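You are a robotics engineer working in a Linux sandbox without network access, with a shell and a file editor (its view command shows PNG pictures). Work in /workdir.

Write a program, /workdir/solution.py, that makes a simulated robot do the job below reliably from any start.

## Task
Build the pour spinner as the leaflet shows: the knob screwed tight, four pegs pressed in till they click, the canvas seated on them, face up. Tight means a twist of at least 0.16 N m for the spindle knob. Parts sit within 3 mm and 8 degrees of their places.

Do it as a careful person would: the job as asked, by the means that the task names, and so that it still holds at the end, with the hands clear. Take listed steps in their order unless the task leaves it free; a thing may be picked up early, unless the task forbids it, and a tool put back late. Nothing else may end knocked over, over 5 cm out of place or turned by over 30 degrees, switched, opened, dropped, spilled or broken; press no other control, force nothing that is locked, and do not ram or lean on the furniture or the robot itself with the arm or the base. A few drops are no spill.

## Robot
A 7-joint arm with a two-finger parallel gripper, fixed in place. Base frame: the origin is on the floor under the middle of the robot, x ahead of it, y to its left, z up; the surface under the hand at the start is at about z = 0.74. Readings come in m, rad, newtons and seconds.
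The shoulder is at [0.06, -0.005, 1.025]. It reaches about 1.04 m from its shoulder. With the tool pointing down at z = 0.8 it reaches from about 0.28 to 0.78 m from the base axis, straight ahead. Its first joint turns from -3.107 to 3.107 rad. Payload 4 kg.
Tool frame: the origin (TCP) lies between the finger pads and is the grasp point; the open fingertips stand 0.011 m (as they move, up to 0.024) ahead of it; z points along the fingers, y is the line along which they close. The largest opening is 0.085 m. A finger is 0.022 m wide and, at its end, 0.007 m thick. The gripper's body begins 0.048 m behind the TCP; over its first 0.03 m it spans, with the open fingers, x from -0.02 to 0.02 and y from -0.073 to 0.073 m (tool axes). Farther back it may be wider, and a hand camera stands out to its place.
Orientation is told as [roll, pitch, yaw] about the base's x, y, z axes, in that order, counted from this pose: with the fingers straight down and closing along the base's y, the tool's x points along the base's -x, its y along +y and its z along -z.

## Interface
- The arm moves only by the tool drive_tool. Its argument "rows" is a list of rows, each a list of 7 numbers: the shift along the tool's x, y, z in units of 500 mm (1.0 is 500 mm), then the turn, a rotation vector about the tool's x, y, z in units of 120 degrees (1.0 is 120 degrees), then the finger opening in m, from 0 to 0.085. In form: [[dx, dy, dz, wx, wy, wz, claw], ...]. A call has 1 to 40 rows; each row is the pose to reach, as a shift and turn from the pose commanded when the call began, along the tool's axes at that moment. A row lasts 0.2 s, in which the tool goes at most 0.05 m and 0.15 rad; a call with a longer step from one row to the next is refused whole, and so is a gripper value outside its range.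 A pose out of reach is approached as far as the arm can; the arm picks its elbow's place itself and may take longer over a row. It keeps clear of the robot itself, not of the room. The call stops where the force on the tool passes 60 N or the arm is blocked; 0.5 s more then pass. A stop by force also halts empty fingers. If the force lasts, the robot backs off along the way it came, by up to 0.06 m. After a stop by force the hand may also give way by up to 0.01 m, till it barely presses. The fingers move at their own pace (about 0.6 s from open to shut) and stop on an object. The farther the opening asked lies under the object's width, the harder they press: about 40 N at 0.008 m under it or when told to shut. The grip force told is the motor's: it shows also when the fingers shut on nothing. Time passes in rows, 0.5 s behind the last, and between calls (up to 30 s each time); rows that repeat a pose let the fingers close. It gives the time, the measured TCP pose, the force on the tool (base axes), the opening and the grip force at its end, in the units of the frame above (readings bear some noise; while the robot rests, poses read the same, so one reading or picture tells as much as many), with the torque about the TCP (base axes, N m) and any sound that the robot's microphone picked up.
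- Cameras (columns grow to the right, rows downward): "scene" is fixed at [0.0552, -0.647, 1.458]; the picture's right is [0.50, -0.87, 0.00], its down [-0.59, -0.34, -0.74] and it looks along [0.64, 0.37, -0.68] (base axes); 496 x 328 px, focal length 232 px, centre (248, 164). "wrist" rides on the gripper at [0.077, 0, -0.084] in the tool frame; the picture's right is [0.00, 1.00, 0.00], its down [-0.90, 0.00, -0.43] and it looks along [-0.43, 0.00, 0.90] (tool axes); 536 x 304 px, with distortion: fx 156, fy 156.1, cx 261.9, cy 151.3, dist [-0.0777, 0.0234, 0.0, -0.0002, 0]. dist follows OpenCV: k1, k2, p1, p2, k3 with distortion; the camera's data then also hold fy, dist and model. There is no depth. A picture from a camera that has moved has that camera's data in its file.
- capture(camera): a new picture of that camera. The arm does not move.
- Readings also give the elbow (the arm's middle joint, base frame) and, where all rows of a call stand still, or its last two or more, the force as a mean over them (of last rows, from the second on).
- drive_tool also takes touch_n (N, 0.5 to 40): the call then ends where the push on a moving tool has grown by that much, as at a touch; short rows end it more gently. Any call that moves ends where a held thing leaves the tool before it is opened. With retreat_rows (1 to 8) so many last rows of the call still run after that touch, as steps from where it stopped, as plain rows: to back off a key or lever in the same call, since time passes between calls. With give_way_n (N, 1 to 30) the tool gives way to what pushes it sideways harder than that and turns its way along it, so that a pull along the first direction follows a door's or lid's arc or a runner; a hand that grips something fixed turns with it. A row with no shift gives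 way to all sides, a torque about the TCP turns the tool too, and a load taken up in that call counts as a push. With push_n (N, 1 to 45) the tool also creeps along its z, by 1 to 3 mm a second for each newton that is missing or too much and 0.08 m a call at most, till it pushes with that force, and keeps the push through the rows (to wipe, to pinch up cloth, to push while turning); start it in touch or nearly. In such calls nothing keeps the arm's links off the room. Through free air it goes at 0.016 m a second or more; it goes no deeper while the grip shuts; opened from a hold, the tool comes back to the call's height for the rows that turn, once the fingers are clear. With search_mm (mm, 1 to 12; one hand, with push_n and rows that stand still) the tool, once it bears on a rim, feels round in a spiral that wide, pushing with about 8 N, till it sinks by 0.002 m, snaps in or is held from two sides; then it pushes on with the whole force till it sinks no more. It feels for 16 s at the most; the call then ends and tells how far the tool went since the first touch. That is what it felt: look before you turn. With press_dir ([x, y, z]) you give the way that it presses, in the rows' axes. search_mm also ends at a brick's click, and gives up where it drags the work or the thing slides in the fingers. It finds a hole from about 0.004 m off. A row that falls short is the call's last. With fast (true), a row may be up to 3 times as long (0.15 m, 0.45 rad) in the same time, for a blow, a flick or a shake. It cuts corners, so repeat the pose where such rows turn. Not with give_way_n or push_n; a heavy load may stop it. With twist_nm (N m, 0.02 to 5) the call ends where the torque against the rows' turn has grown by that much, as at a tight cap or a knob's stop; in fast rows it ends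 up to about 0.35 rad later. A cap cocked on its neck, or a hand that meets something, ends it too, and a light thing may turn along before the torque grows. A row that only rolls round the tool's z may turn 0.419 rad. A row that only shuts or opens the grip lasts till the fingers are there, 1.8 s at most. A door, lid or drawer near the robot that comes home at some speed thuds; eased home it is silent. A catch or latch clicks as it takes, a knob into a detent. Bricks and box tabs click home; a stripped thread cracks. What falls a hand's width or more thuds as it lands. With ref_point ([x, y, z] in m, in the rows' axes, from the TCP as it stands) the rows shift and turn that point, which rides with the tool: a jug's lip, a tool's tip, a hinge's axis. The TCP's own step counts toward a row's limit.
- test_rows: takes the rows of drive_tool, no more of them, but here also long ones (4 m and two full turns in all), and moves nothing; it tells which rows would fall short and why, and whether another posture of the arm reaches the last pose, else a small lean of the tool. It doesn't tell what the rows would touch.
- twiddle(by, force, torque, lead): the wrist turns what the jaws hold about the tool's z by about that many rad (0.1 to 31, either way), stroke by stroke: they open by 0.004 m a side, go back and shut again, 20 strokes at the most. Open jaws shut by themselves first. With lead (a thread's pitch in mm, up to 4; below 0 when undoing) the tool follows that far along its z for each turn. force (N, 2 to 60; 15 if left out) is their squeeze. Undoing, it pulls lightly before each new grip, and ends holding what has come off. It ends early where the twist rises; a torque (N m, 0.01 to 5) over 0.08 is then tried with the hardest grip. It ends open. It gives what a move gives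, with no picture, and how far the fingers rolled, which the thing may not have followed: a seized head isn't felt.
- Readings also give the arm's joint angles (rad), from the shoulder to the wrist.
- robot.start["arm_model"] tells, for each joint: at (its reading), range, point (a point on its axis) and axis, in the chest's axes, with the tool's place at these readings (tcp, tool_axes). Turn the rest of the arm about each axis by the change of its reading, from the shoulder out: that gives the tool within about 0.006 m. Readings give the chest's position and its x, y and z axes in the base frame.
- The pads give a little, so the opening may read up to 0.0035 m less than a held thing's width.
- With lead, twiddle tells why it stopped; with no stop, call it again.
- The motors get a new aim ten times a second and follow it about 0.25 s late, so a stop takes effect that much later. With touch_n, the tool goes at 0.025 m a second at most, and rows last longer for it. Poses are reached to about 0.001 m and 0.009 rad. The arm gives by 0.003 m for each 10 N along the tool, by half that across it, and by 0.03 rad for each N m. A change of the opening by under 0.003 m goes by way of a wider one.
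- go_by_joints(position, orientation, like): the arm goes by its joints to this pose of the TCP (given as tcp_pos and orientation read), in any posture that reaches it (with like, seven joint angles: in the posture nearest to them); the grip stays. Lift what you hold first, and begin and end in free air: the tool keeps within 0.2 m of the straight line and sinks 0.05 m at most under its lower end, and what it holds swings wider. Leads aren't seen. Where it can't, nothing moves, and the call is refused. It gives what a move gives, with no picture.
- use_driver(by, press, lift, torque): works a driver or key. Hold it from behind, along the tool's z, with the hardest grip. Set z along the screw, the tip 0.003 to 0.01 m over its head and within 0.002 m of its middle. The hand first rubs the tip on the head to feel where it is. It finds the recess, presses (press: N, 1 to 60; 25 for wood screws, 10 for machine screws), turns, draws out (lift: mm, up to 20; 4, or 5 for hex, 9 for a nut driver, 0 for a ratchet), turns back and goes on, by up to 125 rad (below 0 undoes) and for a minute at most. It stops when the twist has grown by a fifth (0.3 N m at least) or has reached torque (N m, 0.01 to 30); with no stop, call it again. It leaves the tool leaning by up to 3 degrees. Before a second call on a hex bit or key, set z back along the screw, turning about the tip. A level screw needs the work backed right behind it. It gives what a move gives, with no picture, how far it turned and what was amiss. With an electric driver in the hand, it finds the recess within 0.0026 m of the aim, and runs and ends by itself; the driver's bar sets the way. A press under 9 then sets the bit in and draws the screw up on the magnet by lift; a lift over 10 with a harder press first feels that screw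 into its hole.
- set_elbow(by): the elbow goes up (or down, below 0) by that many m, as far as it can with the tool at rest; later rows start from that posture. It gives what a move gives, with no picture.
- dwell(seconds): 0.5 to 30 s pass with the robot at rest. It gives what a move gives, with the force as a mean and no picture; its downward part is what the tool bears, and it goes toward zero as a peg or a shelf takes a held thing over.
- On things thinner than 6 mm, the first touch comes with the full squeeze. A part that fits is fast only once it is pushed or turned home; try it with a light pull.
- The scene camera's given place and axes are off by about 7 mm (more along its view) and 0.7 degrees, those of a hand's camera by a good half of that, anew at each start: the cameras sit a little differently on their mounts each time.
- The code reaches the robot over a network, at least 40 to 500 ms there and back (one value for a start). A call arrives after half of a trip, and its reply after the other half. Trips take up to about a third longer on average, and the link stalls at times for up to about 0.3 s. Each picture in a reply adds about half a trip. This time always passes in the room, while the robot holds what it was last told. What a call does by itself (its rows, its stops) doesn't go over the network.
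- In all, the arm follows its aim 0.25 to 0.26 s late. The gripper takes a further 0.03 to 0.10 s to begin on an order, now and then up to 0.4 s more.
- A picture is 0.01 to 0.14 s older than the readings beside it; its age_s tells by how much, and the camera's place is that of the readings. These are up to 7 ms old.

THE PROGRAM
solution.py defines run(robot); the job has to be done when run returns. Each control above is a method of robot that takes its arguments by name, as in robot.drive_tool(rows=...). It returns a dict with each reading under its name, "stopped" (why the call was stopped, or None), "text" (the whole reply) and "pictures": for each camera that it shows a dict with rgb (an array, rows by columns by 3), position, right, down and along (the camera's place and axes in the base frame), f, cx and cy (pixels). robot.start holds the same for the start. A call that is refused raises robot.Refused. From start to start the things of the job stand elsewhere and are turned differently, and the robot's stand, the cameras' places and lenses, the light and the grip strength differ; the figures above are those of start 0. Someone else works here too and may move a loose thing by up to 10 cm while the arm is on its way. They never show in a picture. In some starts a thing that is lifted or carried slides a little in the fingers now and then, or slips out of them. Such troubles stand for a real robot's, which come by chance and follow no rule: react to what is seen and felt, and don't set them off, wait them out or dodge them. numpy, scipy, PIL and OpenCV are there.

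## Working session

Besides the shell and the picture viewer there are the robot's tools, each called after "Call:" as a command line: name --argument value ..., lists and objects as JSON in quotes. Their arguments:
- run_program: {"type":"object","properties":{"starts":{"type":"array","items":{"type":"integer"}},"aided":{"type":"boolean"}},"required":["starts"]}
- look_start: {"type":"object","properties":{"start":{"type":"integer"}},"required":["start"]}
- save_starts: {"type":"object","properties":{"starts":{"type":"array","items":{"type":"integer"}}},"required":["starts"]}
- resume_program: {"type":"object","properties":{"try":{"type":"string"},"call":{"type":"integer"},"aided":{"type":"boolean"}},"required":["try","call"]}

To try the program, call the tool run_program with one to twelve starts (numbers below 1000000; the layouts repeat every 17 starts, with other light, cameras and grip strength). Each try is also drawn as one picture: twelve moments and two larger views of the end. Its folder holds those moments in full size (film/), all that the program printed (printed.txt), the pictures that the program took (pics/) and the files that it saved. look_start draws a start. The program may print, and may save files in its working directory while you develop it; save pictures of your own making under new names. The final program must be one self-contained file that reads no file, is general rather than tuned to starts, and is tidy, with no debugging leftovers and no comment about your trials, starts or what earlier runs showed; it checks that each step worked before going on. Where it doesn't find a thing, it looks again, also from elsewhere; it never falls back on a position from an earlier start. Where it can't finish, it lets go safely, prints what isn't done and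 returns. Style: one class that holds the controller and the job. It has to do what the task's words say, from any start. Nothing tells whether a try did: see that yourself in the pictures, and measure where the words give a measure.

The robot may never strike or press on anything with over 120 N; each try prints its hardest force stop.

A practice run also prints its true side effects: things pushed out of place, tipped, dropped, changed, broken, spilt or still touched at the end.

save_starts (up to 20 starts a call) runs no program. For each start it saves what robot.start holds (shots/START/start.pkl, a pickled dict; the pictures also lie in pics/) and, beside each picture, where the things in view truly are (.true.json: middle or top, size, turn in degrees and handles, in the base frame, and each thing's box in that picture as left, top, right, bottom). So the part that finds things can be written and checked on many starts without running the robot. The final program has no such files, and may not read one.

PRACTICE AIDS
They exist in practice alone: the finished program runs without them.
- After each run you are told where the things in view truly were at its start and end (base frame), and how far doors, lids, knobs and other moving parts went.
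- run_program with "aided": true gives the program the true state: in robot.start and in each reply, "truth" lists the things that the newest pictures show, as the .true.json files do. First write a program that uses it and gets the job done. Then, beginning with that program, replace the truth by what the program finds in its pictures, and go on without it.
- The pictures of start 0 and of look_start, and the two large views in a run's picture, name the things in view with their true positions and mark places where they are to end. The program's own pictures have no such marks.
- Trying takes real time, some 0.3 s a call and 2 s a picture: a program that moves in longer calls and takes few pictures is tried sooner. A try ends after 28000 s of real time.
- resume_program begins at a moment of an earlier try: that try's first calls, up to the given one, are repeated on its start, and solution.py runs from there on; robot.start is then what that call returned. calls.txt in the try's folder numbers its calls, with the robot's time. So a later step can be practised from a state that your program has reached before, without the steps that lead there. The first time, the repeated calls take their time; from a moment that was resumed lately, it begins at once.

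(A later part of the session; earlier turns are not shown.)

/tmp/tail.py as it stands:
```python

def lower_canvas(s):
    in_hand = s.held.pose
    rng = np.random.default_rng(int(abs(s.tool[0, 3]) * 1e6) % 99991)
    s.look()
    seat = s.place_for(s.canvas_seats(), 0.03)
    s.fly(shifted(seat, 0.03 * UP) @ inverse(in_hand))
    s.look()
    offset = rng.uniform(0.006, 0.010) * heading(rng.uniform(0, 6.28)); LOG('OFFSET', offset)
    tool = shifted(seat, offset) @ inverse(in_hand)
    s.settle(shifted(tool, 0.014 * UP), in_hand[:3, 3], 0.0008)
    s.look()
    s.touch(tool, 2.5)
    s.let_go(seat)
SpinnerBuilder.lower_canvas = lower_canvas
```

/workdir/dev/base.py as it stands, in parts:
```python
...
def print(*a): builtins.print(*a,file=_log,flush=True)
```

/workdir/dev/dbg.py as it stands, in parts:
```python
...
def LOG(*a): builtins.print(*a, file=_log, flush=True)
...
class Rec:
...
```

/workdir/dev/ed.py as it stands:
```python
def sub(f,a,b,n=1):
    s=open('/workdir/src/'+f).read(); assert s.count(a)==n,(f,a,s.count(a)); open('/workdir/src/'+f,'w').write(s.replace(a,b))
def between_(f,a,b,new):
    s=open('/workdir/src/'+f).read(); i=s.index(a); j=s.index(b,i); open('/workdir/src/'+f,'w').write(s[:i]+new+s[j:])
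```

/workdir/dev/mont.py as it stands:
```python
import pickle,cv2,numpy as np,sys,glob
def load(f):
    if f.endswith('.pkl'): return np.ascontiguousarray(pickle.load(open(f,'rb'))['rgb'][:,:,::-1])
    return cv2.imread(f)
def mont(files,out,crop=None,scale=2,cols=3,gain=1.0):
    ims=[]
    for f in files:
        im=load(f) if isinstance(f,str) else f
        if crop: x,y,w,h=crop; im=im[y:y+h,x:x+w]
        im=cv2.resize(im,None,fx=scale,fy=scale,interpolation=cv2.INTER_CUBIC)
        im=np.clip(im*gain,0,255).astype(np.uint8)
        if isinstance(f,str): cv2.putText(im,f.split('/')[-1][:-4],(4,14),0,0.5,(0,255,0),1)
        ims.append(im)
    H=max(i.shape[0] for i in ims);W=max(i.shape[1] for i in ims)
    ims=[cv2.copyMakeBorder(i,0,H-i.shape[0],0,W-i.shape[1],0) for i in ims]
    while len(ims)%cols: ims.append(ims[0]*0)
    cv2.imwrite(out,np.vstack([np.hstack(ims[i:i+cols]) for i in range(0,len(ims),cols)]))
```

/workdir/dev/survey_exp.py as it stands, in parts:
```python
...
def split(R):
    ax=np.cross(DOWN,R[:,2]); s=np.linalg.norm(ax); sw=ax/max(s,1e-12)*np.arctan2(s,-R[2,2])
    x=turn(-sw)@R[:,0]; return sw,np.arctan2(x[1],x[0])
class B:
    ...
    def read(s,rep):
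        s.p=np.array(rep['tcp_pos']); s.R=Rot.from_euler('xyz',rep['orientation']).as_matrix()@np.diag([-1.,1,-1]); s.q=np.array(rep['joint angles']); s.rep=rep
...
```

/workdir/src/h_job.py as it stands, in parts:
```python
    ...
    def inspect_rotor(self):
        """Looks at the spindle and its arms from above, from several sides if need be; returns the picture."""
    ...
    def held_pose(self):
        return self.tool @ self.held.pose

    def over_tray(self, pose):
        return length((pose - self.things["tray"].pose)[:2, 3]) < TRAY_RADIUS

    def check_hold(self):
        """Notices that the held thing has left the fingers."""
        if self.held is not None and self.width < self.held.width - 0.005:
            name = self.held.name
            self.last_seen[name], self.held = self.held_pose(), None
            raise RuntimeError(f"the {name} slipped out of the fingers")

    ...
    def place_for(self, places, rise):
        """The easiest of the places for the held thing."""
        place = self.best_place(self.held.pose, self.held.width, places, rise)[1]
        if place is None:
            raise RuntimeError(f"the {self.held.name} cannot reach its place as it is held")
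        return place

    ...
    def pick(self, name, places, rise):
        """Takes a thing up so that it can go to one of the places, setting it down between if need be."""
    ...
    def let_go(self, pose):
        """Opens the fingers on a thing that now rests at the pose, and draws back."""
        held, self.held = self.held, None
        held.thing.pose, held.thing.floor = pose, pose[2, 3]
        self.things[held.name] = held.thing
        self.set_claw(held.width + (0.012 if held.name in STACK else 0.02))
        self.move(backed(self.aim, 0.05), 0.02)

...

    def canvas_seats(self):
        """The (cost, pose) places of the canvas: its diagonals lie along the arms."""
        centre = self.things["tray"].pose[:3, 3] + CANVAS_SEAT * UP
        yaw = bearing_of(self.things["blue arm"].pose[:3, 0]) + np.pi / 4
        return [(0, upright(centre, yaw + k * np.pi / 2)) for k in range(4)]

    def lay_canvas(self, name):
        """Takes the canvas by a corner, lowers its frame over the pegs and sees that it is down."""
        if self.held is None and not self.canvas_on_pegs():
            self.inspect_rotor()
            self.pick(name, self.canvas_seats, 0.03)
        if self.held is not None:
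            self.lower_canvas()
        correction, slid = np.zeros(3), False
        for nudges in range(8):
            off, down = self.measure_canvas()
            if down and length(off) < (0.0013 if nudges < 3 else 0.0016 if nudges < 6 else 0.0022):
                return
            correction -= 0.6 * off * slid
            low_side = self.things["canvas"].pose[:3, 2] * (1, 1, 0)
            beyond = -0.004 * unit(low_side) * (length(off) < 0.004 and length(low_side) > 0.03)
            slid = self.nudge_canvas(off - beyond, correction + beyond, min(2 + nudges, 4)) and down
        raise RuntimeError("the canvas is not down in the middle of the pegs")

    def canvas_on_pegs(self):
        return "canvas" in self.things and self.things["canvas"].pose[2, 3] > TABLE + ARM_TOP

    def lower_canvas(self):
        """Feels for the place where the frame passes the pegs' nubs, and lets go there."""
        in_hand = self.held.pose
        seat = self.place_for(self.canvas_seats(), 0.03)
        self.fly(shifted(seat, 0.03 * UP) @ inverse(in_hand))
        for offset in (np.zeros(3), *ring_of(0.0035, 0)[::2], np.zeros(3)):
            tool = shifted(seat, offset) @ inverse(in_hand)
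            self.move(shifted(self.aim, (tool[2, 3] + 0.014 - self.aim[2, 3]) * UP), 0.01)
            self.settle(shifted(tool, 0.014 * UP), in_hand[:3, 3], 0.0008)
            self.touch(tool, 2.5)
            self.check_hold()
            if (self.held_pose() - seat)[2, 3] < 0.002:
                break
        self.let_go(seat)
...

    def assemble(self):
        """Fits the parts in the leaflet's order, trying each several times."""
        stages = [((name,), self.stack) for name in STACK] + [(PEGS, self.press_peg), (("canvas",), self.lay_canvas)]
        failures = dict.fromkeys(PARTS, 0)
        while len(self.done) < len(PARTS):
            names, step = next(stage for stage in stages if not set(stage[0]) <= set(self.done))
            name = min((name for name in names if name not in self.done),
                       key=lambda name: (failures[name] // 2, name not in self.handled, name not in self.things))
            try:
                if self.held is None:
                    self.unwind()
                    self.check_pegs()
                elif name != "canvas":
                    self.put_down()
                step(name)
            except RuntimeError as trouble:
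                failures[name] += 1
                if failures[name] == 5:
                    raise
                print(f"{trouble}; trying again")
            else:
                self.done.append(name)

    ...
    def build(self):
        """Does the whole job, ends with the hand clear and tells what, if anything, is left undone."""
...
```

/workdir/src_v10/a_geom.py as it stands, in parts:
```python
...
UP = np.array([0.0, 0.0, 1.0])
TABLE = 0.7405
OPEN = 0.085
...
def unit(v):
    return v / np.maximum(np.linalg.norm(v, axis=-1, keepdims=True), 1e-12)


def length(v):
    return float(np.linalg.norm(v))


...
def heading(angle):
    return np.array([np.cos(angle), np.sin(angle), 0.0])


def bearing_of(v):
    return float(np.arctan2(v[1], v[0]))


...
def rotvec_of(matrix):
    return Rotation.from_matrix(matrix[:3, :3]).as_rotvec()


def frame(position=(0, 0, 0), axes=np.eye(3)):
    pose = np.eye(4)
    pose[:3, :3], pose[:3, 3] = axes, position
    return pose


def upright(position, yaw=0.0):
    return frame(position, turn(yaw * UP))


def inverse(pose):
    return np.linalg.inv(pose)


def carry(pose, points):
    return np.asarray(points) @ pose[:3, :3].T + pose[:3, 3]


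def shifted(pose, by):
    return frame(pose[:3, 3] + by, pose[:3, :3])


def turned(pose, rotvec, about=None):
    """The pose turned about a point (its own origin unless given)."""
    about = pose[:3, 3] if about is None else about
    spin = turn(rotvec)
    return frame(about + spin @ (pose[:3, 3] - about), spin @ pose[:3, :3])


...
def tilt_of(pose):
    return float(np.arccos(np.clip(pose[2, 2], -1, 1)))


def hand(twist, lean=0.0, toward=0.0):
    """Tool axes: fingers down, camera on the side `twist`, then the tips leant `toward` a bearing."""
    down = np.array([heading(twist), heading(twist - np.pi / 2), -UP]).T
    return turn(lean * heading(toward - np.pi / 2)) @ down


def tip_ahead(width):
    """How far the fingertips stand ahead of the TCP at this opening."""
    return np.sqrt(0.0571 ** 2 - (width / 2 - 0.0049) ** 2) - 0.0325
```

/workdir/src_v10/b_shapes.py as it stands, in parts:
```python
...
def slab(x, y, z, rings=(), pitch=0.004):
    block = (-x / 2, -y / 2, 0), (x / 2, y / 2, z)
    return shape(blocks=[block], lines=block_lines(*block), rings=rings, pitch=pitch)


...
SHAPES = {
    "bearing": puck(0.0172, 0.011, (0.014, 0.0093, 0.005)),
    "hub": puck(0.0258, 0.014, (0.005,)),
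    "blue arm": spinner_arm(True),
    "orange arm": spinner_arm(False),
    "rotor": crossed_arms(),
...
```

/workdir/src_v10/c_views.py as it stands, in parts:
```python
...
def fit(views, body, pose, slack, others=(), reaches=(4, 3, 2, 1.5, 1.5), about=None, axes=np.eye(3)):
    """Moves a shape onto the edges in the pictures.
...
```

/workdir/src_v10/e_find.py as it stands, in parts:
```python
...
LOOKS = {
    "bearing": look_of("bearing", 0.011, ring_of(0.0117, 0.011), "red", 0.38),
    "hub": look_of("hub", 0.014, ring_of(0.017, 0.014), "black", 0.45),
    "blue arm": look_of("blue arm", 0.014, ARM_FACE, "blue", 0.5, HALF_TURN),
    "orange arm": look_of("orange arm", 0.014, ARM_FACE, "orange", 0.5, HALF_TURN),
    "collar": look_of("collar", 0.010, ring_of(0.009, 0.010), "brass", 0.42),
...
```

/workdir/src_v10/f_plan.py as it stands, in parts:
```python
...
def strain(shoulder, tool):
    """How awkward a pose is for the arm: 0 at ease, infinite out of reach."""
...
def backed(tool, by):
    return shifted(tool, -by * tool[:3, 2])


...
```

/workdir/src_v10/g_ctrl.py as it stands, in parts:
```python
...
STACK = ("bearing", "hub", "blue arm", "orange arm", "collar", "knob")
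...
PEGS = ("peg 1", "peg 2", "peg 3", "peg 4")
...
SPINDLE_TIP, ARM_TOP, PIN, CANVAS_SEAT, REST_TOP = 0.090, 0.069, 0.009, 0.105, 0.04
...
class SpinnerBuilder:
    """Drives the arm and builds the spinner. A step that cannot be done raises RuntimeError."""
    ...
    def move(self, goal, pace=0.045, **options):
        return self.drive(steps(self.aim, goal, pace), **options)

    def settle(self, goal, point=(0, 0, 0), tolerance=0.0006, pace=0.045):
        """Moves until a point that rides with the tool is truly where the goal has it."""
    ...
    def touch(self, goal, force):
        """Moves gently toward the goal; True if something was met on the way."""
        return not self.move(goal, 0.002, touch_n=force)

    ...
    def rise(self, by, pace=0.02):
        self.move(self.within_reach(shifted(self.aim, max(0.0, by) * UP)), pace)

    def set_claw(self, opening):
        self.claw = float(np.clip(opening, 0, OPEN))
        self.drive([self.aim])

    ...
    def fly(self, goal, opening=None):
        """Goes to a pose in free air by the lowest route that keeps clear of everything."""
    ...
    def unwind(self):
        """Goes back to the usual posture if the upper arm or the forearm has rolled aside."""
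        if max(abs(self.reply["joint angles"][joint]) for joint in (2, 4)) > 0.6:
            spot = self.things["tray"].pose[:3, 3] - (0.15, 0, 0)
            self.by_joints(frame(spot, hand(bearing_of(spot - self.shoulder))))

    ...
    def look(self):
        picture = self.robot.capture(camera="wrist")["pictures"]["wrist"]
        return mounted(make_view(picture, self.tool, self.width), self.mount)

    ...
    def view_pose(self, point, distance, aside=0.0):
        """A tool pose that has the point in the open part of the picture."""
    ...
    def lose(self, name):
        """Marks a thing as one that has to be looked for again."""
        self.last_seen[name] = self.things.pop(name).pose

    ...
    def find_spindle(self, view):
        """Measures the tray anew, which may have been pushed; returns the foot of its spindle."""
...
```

View /workdir/v/canvas_in_hand.png

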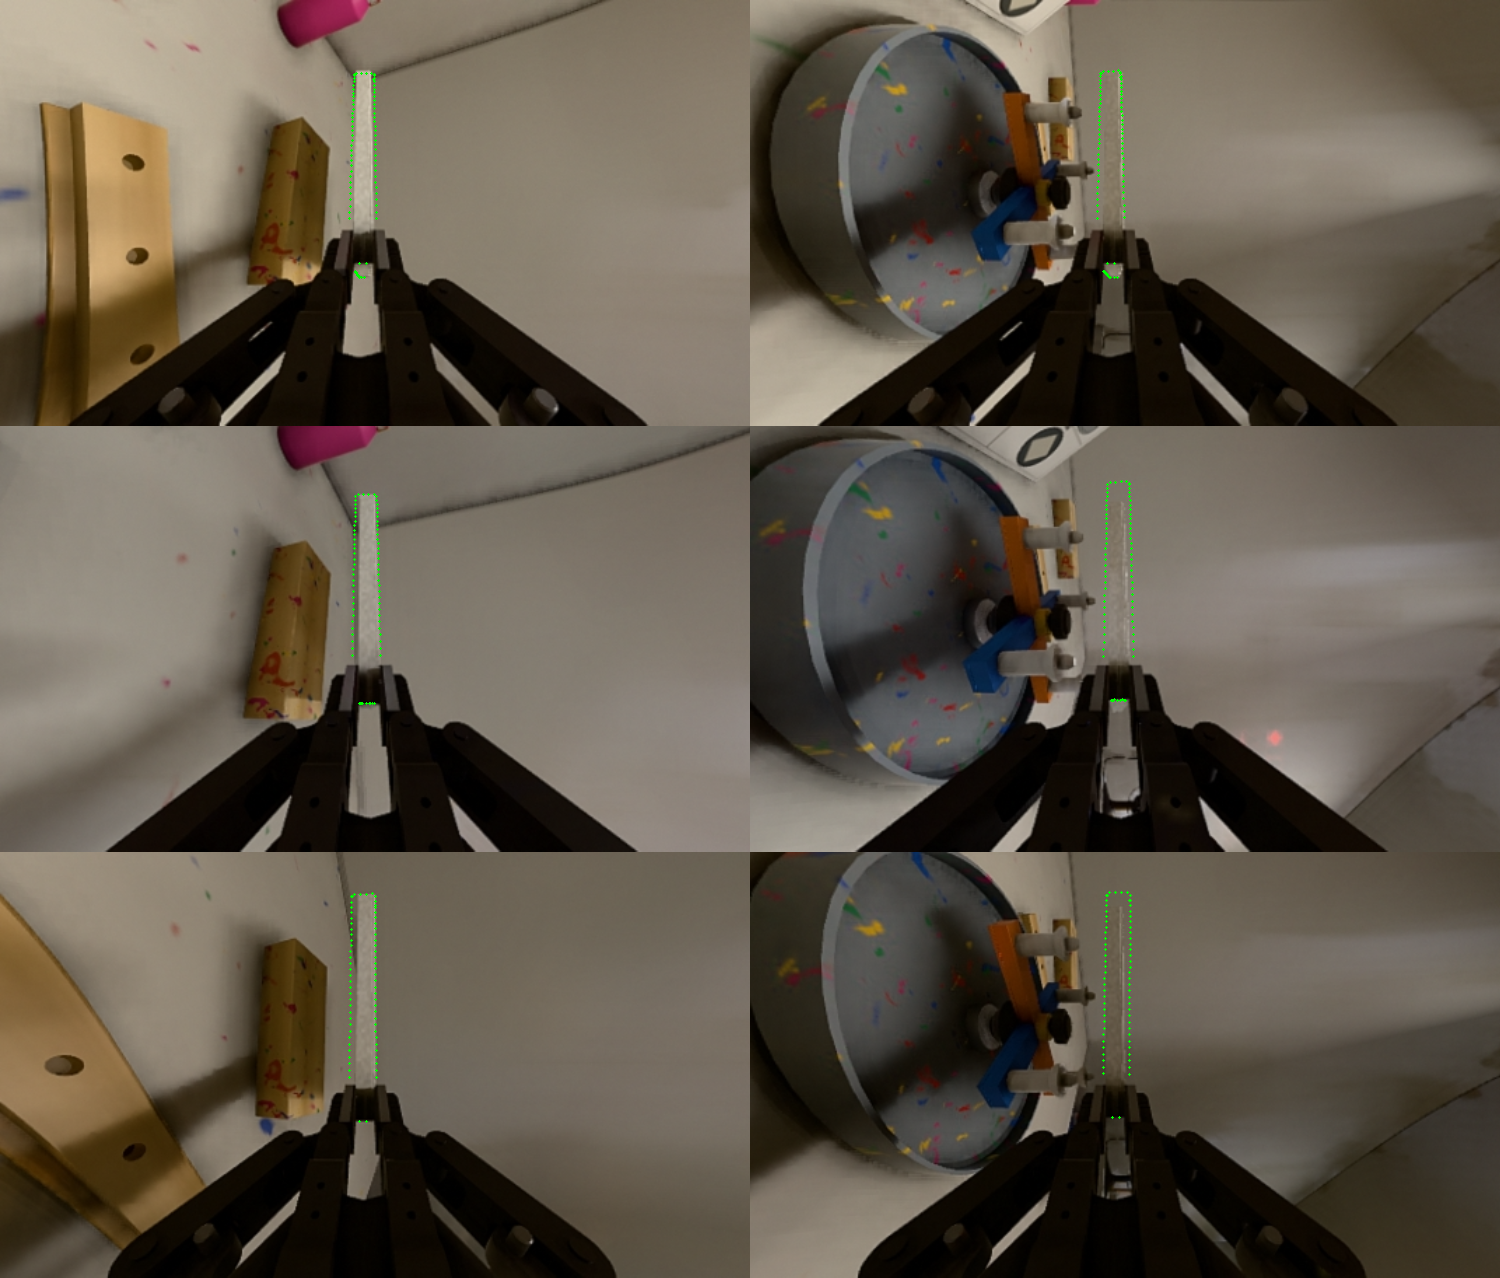

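```bash
cd /workdir; cat > /tmp/t2.py <<'EOF'
exec(open('/workdir/dev/lib.py').read())
ims=[]
for d in sorted(glob.glob('runs/042_*')):
    st=pickle.load(open(d+'/calls.pkl','rb')); p=st['pictures']['scene']
    print(d,np.round(p['position'],2),np.round(p['along'],2),p['rgb'].shape,round(p['f']),[k for k in p if k not in('rgb','position','along','right','down','f')])
    ims.append(cv2.resize(p['rgb'][:,:,::-1].astype(np.uint8),(496,328)))
cv2.imwrite('v/scenes42.png',np.vstack([np.hstack(ims[i:i+3]) for i in range(0,12,3)]))
EOF
python /tmp/t2.py; awk '/== lay_canvas/{f=1} f' runs/042_start233/log.txt | cut -c1-260 | sed -n 90,135p
```

```text
runs/042_start220 [0.06 0.65 1.3 ] [ 0.73 -0.54 -0.42] (328, 496, 3) 236 ['cx', 'cy', 'age_s']
runs/042_start221 [0.23 0.5  1.46] [ 0.62 -0.57 -0.54] (328, 496, 3) 240 ['cx', 'cy', 'age_s']
runs/042_start222 [ 0.22 -0.5   1.3 ] [ 0.23  0.56 -0.8 ] (328, 496, 3) 166 ['cx', 'cy', 'age_s']
runs/042_start224 [ 0.4  -0.65  1.3 ] [-0.14  0.45 -0.88] (328, 496, 3) 187 ['cx', 'cy', 'age_s']
runs/042_start225 [ 0.22 -0.65  1.3 ] [ 0.56  0.51 -0.65] (328, 496, 3) 205 ['cx', 'cy', 'age_s']
runs/042_start226 [0.06 0.65 1.29] [ 0.64 -0.36 -0.68] (328, 496, 3) 228 ['cx', 'cy', 'age_s']
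runs/042_start232 [0.4  0.64 1.3 ] [-0.37 -0.87 -0.33] (328, 496, 3) 203 ['cx', 'cy', 'age_s']
runs/042_start233 [ 0.4  -0.64  1.3 ] [-0.12  0.65 -0.75] (328, 496, 3) 180 ['cx', 'cy', 'age_s']
runs/042_start235 [ 0.4  -0.65  1.46] [-0.07  0.23 -0.97] (328, 496, 3) 210 ['cx', 'cy', 'age_s']
runs/042_start237 [ 0.22 -0.64  1.46] [ 0.06  0.64 -0.77] (328, 496, 3) 191 ['cx', 'cy', 'age_s']
runs/042_start241 [ 0.05 -0.5   1.46] [ 0.53  0.54 -0.65] (328, 496, 3) 212 ['cx', 'cy', 'age_s']
runs/042_start250 [ 0.22 -0.65  1.3 ] [ 0.54  0.45 -0.71] (328, 496, 3) 194 ['cx', 'cy', 'age_s']
  grip canvas direct False cost 1.72 lean 92 open 0.037 posture [0.36 1.75 1.79] 
    #500 drive 10  [0.5814, -0.2658, 0.966] F [0.6, 0.0, 1.3] [-0.03, 0.06, 0.02] w 0.0848 t 1067.8  
  look v102 #501 
  confirm True sup 0.86/289 canvas true [0.637, -0.282, 0.852] err [ 0.1 -0.6  0.1] tilt 12.3/12 yawerr 0.4 
    #502 drive 4  [0.5689, -0.2687, 0.9659] F [0.8, 0.5, -0.7] [0.02, 0.03, -0.01] w 0.0373 t 1070.4  
    #503 drive 4  [0.559, -0.2696, 0.9656] F [-1.2, 0.4, -0.1] [-0.02, 0.01, -0.05] w 0.0373 t 1071.8  
    #504 drive 4  [0.5476, -0.2732, 0.9661] F [-0.3, 0.8, 0.3] [-0.04, 0.03, -0.03] w 0.0373 t 1073.3  
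    #505 drive 4  [0.5376, -0.2756, 0.9662] F [0.5, -0.1, 0.3] [0.0, 0.03, 0.03] w 0.0373 t 1074.9  
    #506 drive 4  [0.5254, -0.2762, 0.9649] F [-0.1, -0.5, 0.7] [0.02, 0.0, -0.01] w 0.0373 t 1076.3  
    #507 drive 4  [0.5148, -0.2782, 0.9646] F [-0.6, 0.6, -0.3] [0.02, 0.04, 0.03] w 0.0373 t 1077.8  
    #508 drive 4  [0.5039, -0.2797, 0.9664] F [0.0, -1.4, 0.7] [0.02, 0.01, -0.03] w 0.0373 t 1079.2  
    #509 drive 4  [0.493, -0.282, 0.966] F [-0.3, 0.3, 0.3] [-0.03, 0.01, 0.03] w 0.0373 t 1080.7  
    #510 drive 4  [0.4851, -0.2825, 0.9268] F [0.5, -1.1, 0.7] [-0.02, -0.03, 0.02] w 0.0373 t 1082.1  
    #511 drive 2  [0.484, -0.2831, 0.8456] F [0.0, -0.3, -0.9] [0.04, -0.03, 0.02] w 0.0373 t 1083.2  
    #512 drive 1  [0.5095, -0.2834, 0.8429] F [-0.1, 1.1, -0.3] [-0.01, -0.01, -0.02] w 0.0373 t 1084.0  
    #513 drive 1  [0.5088, -0.2849, 0.844] F [-0.9, -0.4, 0.1] [0.01, 0.02, 0.0] w 0.0373 t 1084.9  
    #514 drive 1  [0.51, -0.2845, 0.8441] F [-0.7, 1.1, -0.1] [0.0, 0.01, 0.05] w 0.0373 t 1085.8  
    #515 drive 1  [0.5091, -0.2841, 0.8443] F [0.3, -0.5, -0.5] [0.02, 0.0, -0.01] w 0.0373 t 1086.6  
    #516 drive 13 {'touch_n': 4} [0.5337, -0.2847, 0.8419] F [-0.1, 0.2, -0.2] [0.02, 0.01, 0.01] w 0.0373 t 1089.9  
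  touch False 
    #517 drive 2  [0.5278, -0.2798, 0.8556] F [-0.5, 0.5, -0.2] [0.03, 0.0, -0.01] w 0.0373 t 1091.0  
    #518 drive 1  [0.5278, -0.2797, 0.8555] F [-0.6, 0.2, 0.7] [-0.02, 0.07, -0.02] w 0.0112 t 1092.3  
    #519 drive 3  [0.5285, -0.2804, 0.8955] F [0.0, -0.1, -1.1] [0.0, 0.05, -0.01] w 0.0112 t 1093.5  
  grasp True w 0.0112 
  look v103 #520 canvas true [0.64, -0.283, 0.897] err [ 1.3 -1.2  1.6] tilt 2.2/2 yawerr 0.4 
    #521 drive 4  [0.5386, -0.2751, 0.9954] F [-0.3, 1.1, -2.0] [0.01, 0.08, -0.07] w 0.0112 t 1095.6  
    #522 drive 4  [0.5773, -0.2577, 0.9962] F [-0.1, 0.3, -1.6] [0.02, 0.09, -0.03] w 0.0112 t 1098.5  
    #523 drive 4  [0.6173, -0.2398, 0.9956] F [-0.5, 0.2, -1.2] [0.01, 0.07, -0.07] w 0.0112 t 1100.5  
    #524 drive 4  [0.6554, -0.2225, 0.9949] F [0.1, -1.8, -0.2] [0.21, 0.0, 0.03] w 0.0112 t 1102.0  
    #525 drive 4  [0.6631, -0.2175, 0.9978] F [-0.4, -0.3, -0.4] [0.11, -0.01, 0.02] w 0.0112 t 1103.6  {'out of reach, approached as far as the arm can': 'row 1 (row 1: joint 5, 7 at its end (1 is at the shoulder); short by 0.004 m and 0.035 rad)'}
    #526 drive 17  [0.5262, -0.2826, 0.8949] F [-0.1, 0.0, -0.9] [0.0, 0.07, -0.01] w 0.0112 t 1108.0  
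== by_joints  #526
    #527 drive 4  [0.5273, -0.2811, 1.0198] F [-0.6, -1.0, -1.0] [-0.01, 0.15, 0.01] w 0.0112 t 1109.6  
REFUSED go_by_joints it found no way there; nothing moved
PRINT the arm could not get to its next place; trying again
== lay_canvas canvas #528
  look v104 #529 canvas true [0.639, -0.284, 1.022] err [ 1.1 -0.8  0.6] tilt 2.1/2 yawerr -0.5 
    #530 drive 4  [0.5676, -0.2627, 1.0187] F [0.8, 0.1, -0.4] [-0.01, 0.05, -0.05] w 0.0112 t 1111.6  
    #531 drive 4  [0.6071, -0.2456, 1.0202] F [0.0, 0.1, -0.8] [0.06, 0.06, 0.0] w 0.0112 t 1114.2  
    #532 drive 4  [0.6461, -0.2271, 1.0203] F [0.0, -0.4, -0.7] [0.05, 0.02, 0.02] w 0.0112 t 1115.9  
    #533 drive 4  [0.6682, -0.2166, 1.0206] F [0.6, -0.3, -0.5] [0.09, -0.01, 0.0] w 0.0112 t 1117.2  {'out of reach, approached as far as the arm can': 'row 3 (row 3: joint 5, 7 at its end (1 is at the shoulder); short by 0.008 m and 0.105 rad)'}
    #534 drive 15  [0.5266, -0.2805, 1.0226] F [0.1, -0.3, -2.5] [-0.02, 0.05, 0.04] w 0.0112 t 1121.2  
== by_joints  #534
    #535 drive 1  [0.5265, -0.2809, 1.0208] F [-0.5, -0.4, -0.8] [0.03, 0.06, 0.0] w 0.0112 t 1122.1  
REFUSED go_by_joints it found no way there; nothing moved
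PRINT the arm could not get to its next place; trying again
```

View /workdir/v/scenes42.png

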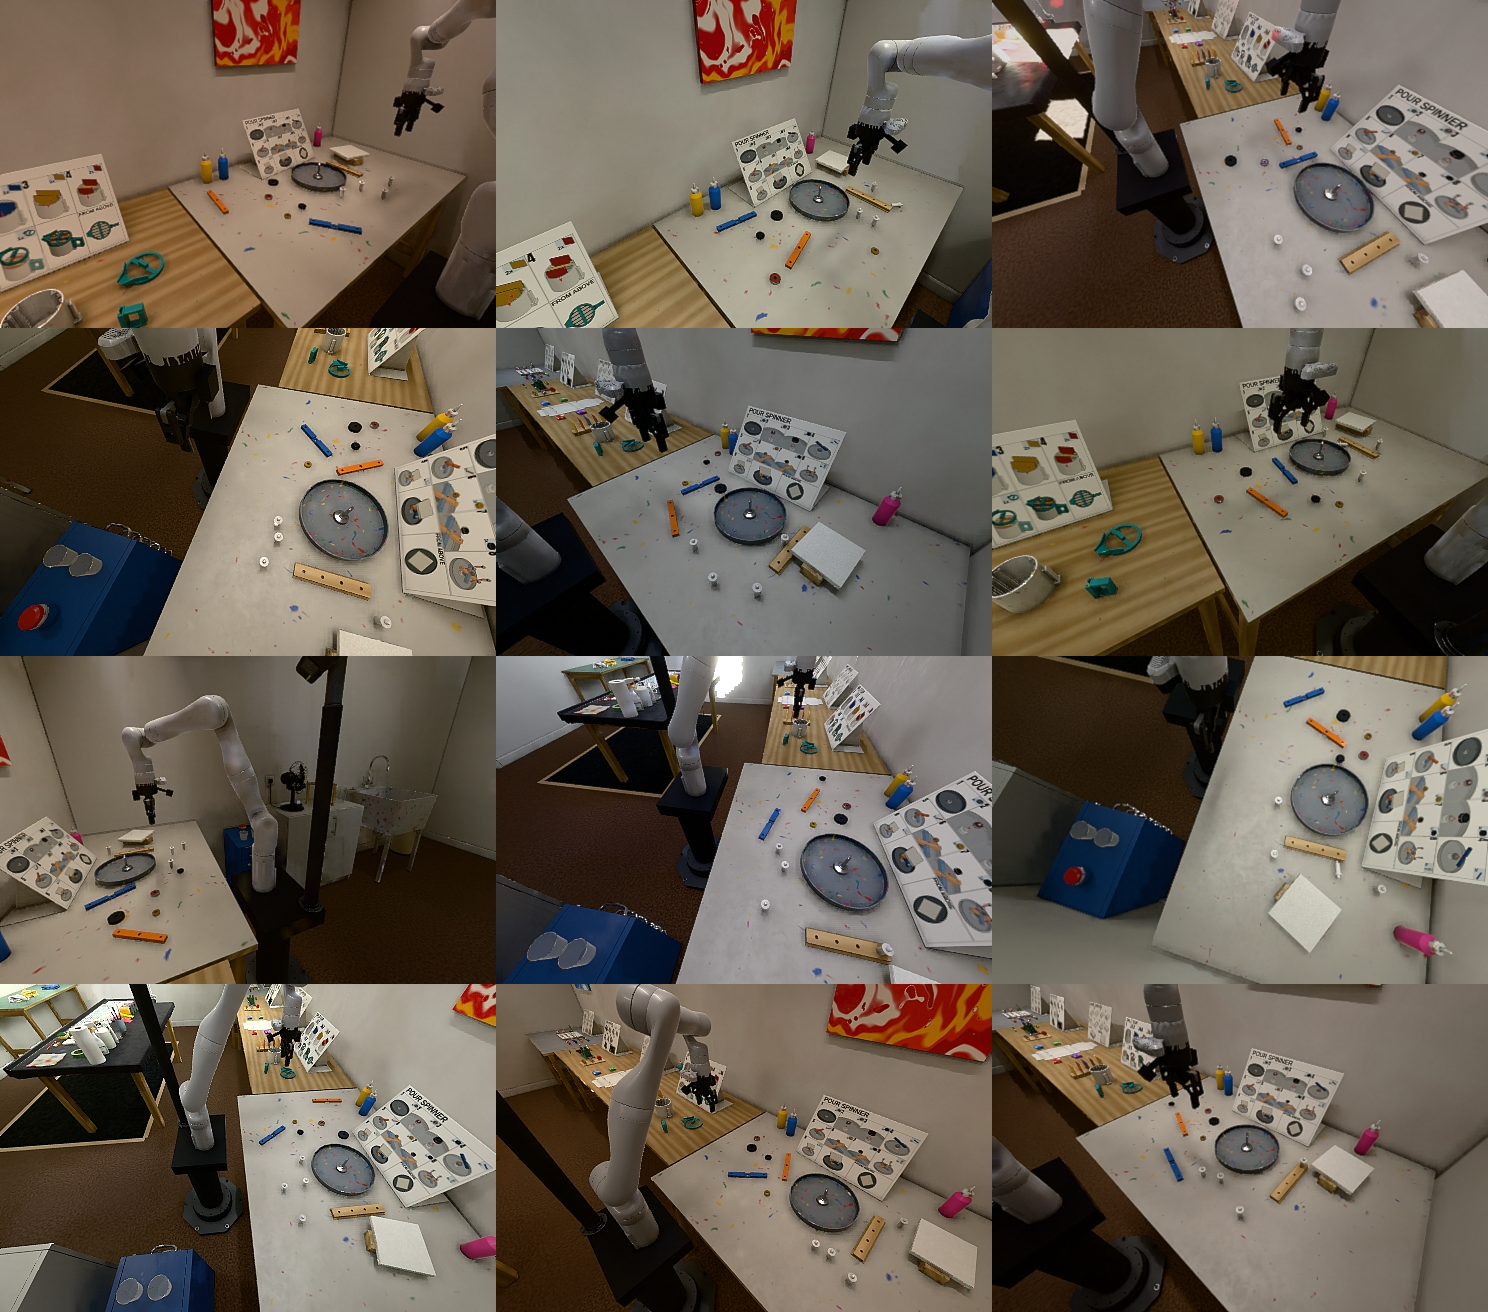

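```bash
cd /workdir; cat > /tmp/e2.py <<'EOF'
exec(open('/workdir/dev/ed.py').read())
between_('h_job.py','    def canvas_seats(self):','    def assemble(self):','''    def canvas_seats(self):
        """The (cost, pose) places of the canvas: its diagonals lie along the arms.
        If it is held over them already, the place that needs the least turn comes first."""
        centre = self.things["tray"].pose[:3, 3] + CANVAS_SEAT * UP
        yaw = bearing_of(self.things["blue arm"].pose[:3, 0]) + np.pi / 4
        seats = [upright(centre, yaw + k * np.pi / 2) for k in range(4)]
        if self.held is None or not self.over_tray(self.held_pose()):
            return [(0, seat) for seat in seats]
        return [(5 * length(rotvec_of(inverse(seat) @ self.held_pose())), seat) for seat in seats]

    def lay_canvas(self, name):
        """Takes the canvas by a corner, lowers its frame over the pegs and sees that it is down."""
        if self.held is None and not self.canvas_on_pegs():
            self.inspect_rotor()
            self.pick(name, self.canvas_seats, 0.03)
        if self.held is not None:
            self.lower_canvas()
        correction, slid = np.zeros(3), False
        for nudges in range(8):
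            off, down = self.measure_canvas()
            if down and length(off) < (0.0013 if nudges < 3 else 0.0016 if nudges < 6 else 0.0022):
                return
            correction -= 0.6 * off * slid
            low_side = self.things["canvas"].pose[:3, 2] * (1, 1, 0)
            beyond = -0.002 * unit(low_side) * (length(off) < 0.004 and length(low_side) > 0.03)
            slid = self.nudge_canvas(off - beyond, correction + beyond) and down
        raise RuntimeError("the canvas is not down in the middle of the pegs")

    def canvas_on_pegs(self):
        return "canvas" in self.things and self.things["canvas"].pose[2, 3] > TABLE + ARM_TOP

    def lower_canvas(self):
        """Feels for the place where the frame passes the pegs' nubs, and lets go there."""
        in_hand = self.held.pose
        seat = self.place_for(self.canvas_seats(), 0.03)
        ideal = seat @ inverse(in_hand)
        toward_hand = unit((ideal - seat)[:3, 3] * (1, 1, 0))
        offsets = [seat[:3, :3] @ (0.005 * i, 0.005 * j, 0) for i, j in product(range(-3, 4), repeat=2)]
        offsets.sort(key=lambda offset: length(offset) - 0.4 * offset @ toward_hand)
        self.fly(shifted(ideal, 0.03 * UP))
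        for offset in offsets[:24] + offsets[:1]:
            swung = turned(seat, 4 * np.cross(offset, toward_hand))
            tool = shifted(swung, offset + 0.0015 * toward_hand) @ inverse(in_hand)
            self.move(shifted(self.aim, (tool[2, 3] + 0.016 - self.aim[2, 3]) * UP), 0.01)
            self.settle(shifted(tool, 0.016 * UP), in_hand[:3, 3], 0.0008)
            self.touch(tool, 2.5)
            self.check_hold()
            if (self.held_pose() - seat)[2, 3] < 0.002:
                break
        self.let_go(seat)

    def measure_canvas(self):
        """How far the canvas lies off the spindle's axis, and whether it is level on the pegs' flanges."""
        canvas = self.things["canvas"]
        centre = self.things["tray"].pose[:3, 3] + CANVAS_SEAT * UP
        self.fly(self.view_pose(centre + 0.016 * UP, 0.1), OPEN)
        view = self.look()
        centre = self.find_spindle(view) + CANVAS_SEAT * UP
        yaw = bearing_of(canvas.pose[:3, 0])

        def best_fit(starts, apart):
            starts += [upright(centre + 0.005 * UP + apart * heading(yaw + k * np.pi / 4), yaw) for k in range(8)]
            return max((fit([view], canvas.body, start, (0.005, 0.005, 0.005, 0.05, 0.05, 0.05),
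                            reaches=(12, 8, 5, 3, 2, 1.5, 1.5)) for start in starts), key=lambda result: result.support)

        best = best_fit([upright(centre, yaw), upright(centre + 0.008 * UP, yaw), canvas.pose], 0.009)
        if best.support < 0.7:
            best = best_fit([best.pose], 0.028)
        if best.support < 0.45:
            self.lose("canvas")
            raise RuntimeError("the canvas is not to be seen on the pegs")
        canvas.pose, off = best.pose, best.pose[:3, 3] - centre
        return off * (1, 1, 0), off[2] < 0.003 and tilt_of(best.pose) < 0.03

    def nudge_canvas(self, off, correction):
        """Pushes the canvas toward the middle, with the shut fingers on the edges that stand out.
        An edge that catches on the flanges is drawn up over them; True if none did."""
        self.unwind()
        canvas, caught = self.things["canvas"].pose, False
        centre = self.things["tray"].pose[:3, 3] + CANVAS_SEAT * UP
        for k in range(4):
            side = heading(bearing_of(canvas[:3, 0]) + k * np.pi / 2)
            if side @ off < 0.4 * length(off):
                continue
            sunk = max(0.0, centre[2] - carry(canvas, 0.075 * heading(k * np.pi / 2))[2])
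            tips = centre + (0.075 + 0.011 + side @ correction) * side + (0.002 - sunk) * UP
            hands = [hand(bearing_of(way * side), lean, bearing_of(tips - self.shoulder))
                     for way in (1, -1) for lean in (0, 0.15, 0.3)]
            tools = [backed(frame(tips + 0.014 * max(0, side @ axes[:, 2]) * side, axes), tip_ahead(0))
                     for axes in hands]
            tool = min(tools, key=lambda tool: min(strain(self.shoulder, tool), 50) + tilt_of(-tool))
            clear = shifted(tool, (side @ off + 0.012) * side)
            self.fly(shifted(clear, 0.04 * UP), 0.0)
            if not self.touch(clear, 3):
                self.settle(clear)
                if self.touch(tool, 2):
                    caught = True
                    self.move(shifted(self.aim, -0.001 * side))
                    self.touch(shifted(self.aim, (sunk + 0.006) * UP - 0.002 * side), 8)
            self.move(shifted(self.aim, side @ (clear - self.aim)[:3, 3] * side), 0.01)
            self.rise(0.04)
        return not caught

''')
sub('h_job.py','''self.set_claw(held.width + (0.012 if held.name in STACK else 0.02))''','''self.set_claw(held.width + (0.012 if held.name in STACK else 0.02 if held.name in PEGS else 0.04))''')
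EOF
cat dev/ed.py; grep -n "def turned" -A6 src/a_geom.py; python /tmp/e2.py
cat > dev/mkresume.py <<'EOF'
import sys,pickle,base64
run,v=sys.argv[1],int(sys.argv[2])
st=pickle.load(open(f'/workdir/runs/{run}/v{v:03d}.pkl','rb')); st.pop('truth')
sys.stderr.write(f"call {st['call']}\n")
print(f'''
import base64
_ST = pickle.loads(base64.b64decode({base64.b64encode(pickle.dumps(st))!r}))
def restored(robot):
    robot.start.setdefault('arm_model', dict(point=[[0.06, -0.005, 0], [0.06, -0.005, 0]]))
    b = SpinnerBuilder(Rec(robot)); b.done = list(_ST['done']); b.grey = _ST['grey']; b.mount = _ST['mount']; b.claw = min(b.width, OPEN); b.handled = set(b.done)
    for k, p in _ST['things'].items():
        kind = k.split()[0] if k.startswith(('peg', 'bottle')) else k
        t = Record(body=slab(0.33, 0.44, 0.15) if k == 'leaflet' else SHAPES[kind], pose=p, floor=TABLE + 0.04 * (k == 'canvas'))
        if kind in LOOKS: t.look = LOOKS['lying peg' if kind == 'peg' and tilt_of(p) > 1 else kind]
        b.things[k] = t
    if _ST['held']:
        n, p = _ST['held']; kind = n.split()[0] if n.startswith('peg') else n
        b.held = Record(name=n, thing=Record(body=SHAPES[kind], look=LOOKS[kind], pose=None, floor=TABLE), pose=p, width=b.width); b.claw = 0.0; b.handled.add(n)
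    b.survey = lambda: None
    return b
def run(robot):
    b = restored(robot)
    try: b.build()
    except Exception: LOG(traceback.format_exc()); raise
''')
EOF
grep -n "look v\|seated" runs/042_start235/log.txt | awk '/v5[3-9]|v60/{print; getline; print}' | cut -c1-120
```

```text
def sub(f,a,b,n=1):
    s=open('/workdir/src/'+f).read(); assert s.count(a)==n,(f,a,s.count(a)); open('/workdir/src/'+f,'w').write(s.replace(a,b))
def between_(f,a,b,new):
    s=open('/workdir/src/'+f).read(); i=s.index(a); j=s.index(b,i); open('/workdir/src/'+f,'w').write(s[:i]+new+s[j:])
76:def turned(pose, rotvec, about=None):
77-    """The pose turned about a point (its own origin unless given)."""
78-    about = pose[:3, 3] if about is None else about
79-    spin = turn(rotvec)
80-    return frame(about + spin @ (pose[:3, 3] - about), spin @ pose[:3, :3])
81-
82-
557:  look v53 #348 canvas true [0.624, -0.33, 0.866] err [1.3 1.  0.5] tilt 0.2/1 yawerr -0.4 
567:  look v54 #356 
592:  look v55 #374 
594:  seated False off [ 2.2 -6.2  5. ] canvas true [0.624, -0.327, 0.858] err [-0.5 -1.1 -0. ] tilt 7.1/8 yawerr -0.2 
615:  look v56 #390 
617:  seated False off [ 0.7 -5.7  5.2] canvas true [0.622, -0.327, 0.858] err [-0.1 -0.6  0.1] tilt 7.4/8 yawerr 0.0 
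644:  look v57 #412 
646:  seated False off [-0.5 -4.8  5.2] canvas true [0.621, -0.326, 0.858] err [-0.3 -0.7  0.2] tilt 7.0/8 yawerr 0.3 
669:  look v58 #430 
671:  seated False off [-2.5 -4.2  3.3] canvas true [0.619, -0.325, 0.856] err [-0.5 -0.8  0.3] tilt 5.1/5 yawerr -0.1 
684:  look v59 #440 
686:  seated False off [ 2.7 -5.   3.1] canvas true [0.624, -0.326, 0.856] err [-0.3 -0.6  0.1] tilt 5.0/5 yawerr -0.3 
698:  look v60 #449 
700:  seated False off [-2.7 -4.4  3.5] canvas true [0.618, -0.326, 0.856] err [ 0.1 -0.   0.4] tilt 5.0/5 yawerr 0.3 
```

```bash
cd /workdir; python dev/mkresume.py 042_start235 59 > /tmp/tail.py; dev/mk /tmp/tail.py; sed -n 438,443p runs/042_start235/calls.txt | cut -c1-150
```

```text
2159 solution.py
438 900.3 s drive_tool
439 903.5 s drive_tool
440 903.7 s capture
441 905.6 s drive_tool
442 910.3 s drive_tool
443 911.3 s drive_tool
call 440
```

Call:
resume_program --try "042_start235" --call 440 --aided true

```text
start 235: the program ran to its end; ended at 1906 s after 561 calls; force stops 0; side effects: none; picture: runs/043_start235/film.png
truly, at the start (base frame, m): ball bearing middle [0.717, -0.108, 0.745], turned -166.0 degrees; hub disc middle [0.616, 0.045, 0.747], turned 96.0 degrees; brass collar middle [0.723, -0.021, 0.745], turned -58.0 degrees; blue spinner arm middle [0.449, 0.089, 0.747], turned 40.0 degrees; orange spinner arm middle [0.565, -0.05, 0.747], turned -25.0 degrees; square canvas middle [0.608, -0.697, 0.788], turned -116.0 degrees; canvas peg middle [0.454, -0.384, 0.767], turned 139.0 degrees; canvas peg middle [0.696, -0.547, 0.75], turned 170.0 degrees; canvas peg middle [0.485, -0.561, 0.767], turned -150.0 degrees; canvas peg middle [0.818, -0.57, 0.767], turned -133.0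 degrees; spindle knob middle [0.635, -0.149, 0.749], turned -69.0 degrees
truly, at the end (base frame, m): orange spinner arm middle [0.621, -0.32, 0.802], turned -6.0 degrees; square canvas middle [0.618, -0.324, 0.856], turned -140.0 degrees; spinner base middle [0.621, -0.32, 0.785], turned -90.0 degrees; peg rack middle [0.611, -0.501, 0.748], turned -88.0 degrees; pour spinner leaflet middle [0.879, -0.313, 0.873], turned -94.0 degrees; canvas rest middle [0.608, -0.697, 0.76], turned -116.0 degrees; pink squeeze bottle middle [0.916, -0.68, 0.819], turned -90.0 degrees
the canvas is not down in the middle of the pegs; trying again
the canvas is not down in the middle of the pegs; trying again
the canvas is not down in the middle of the pegs; trying again
the canvas is not down in the middle of the pegs; trying again
Stopped: the canvas is not down in the middle of the pegs
Not fitted: canvas
```

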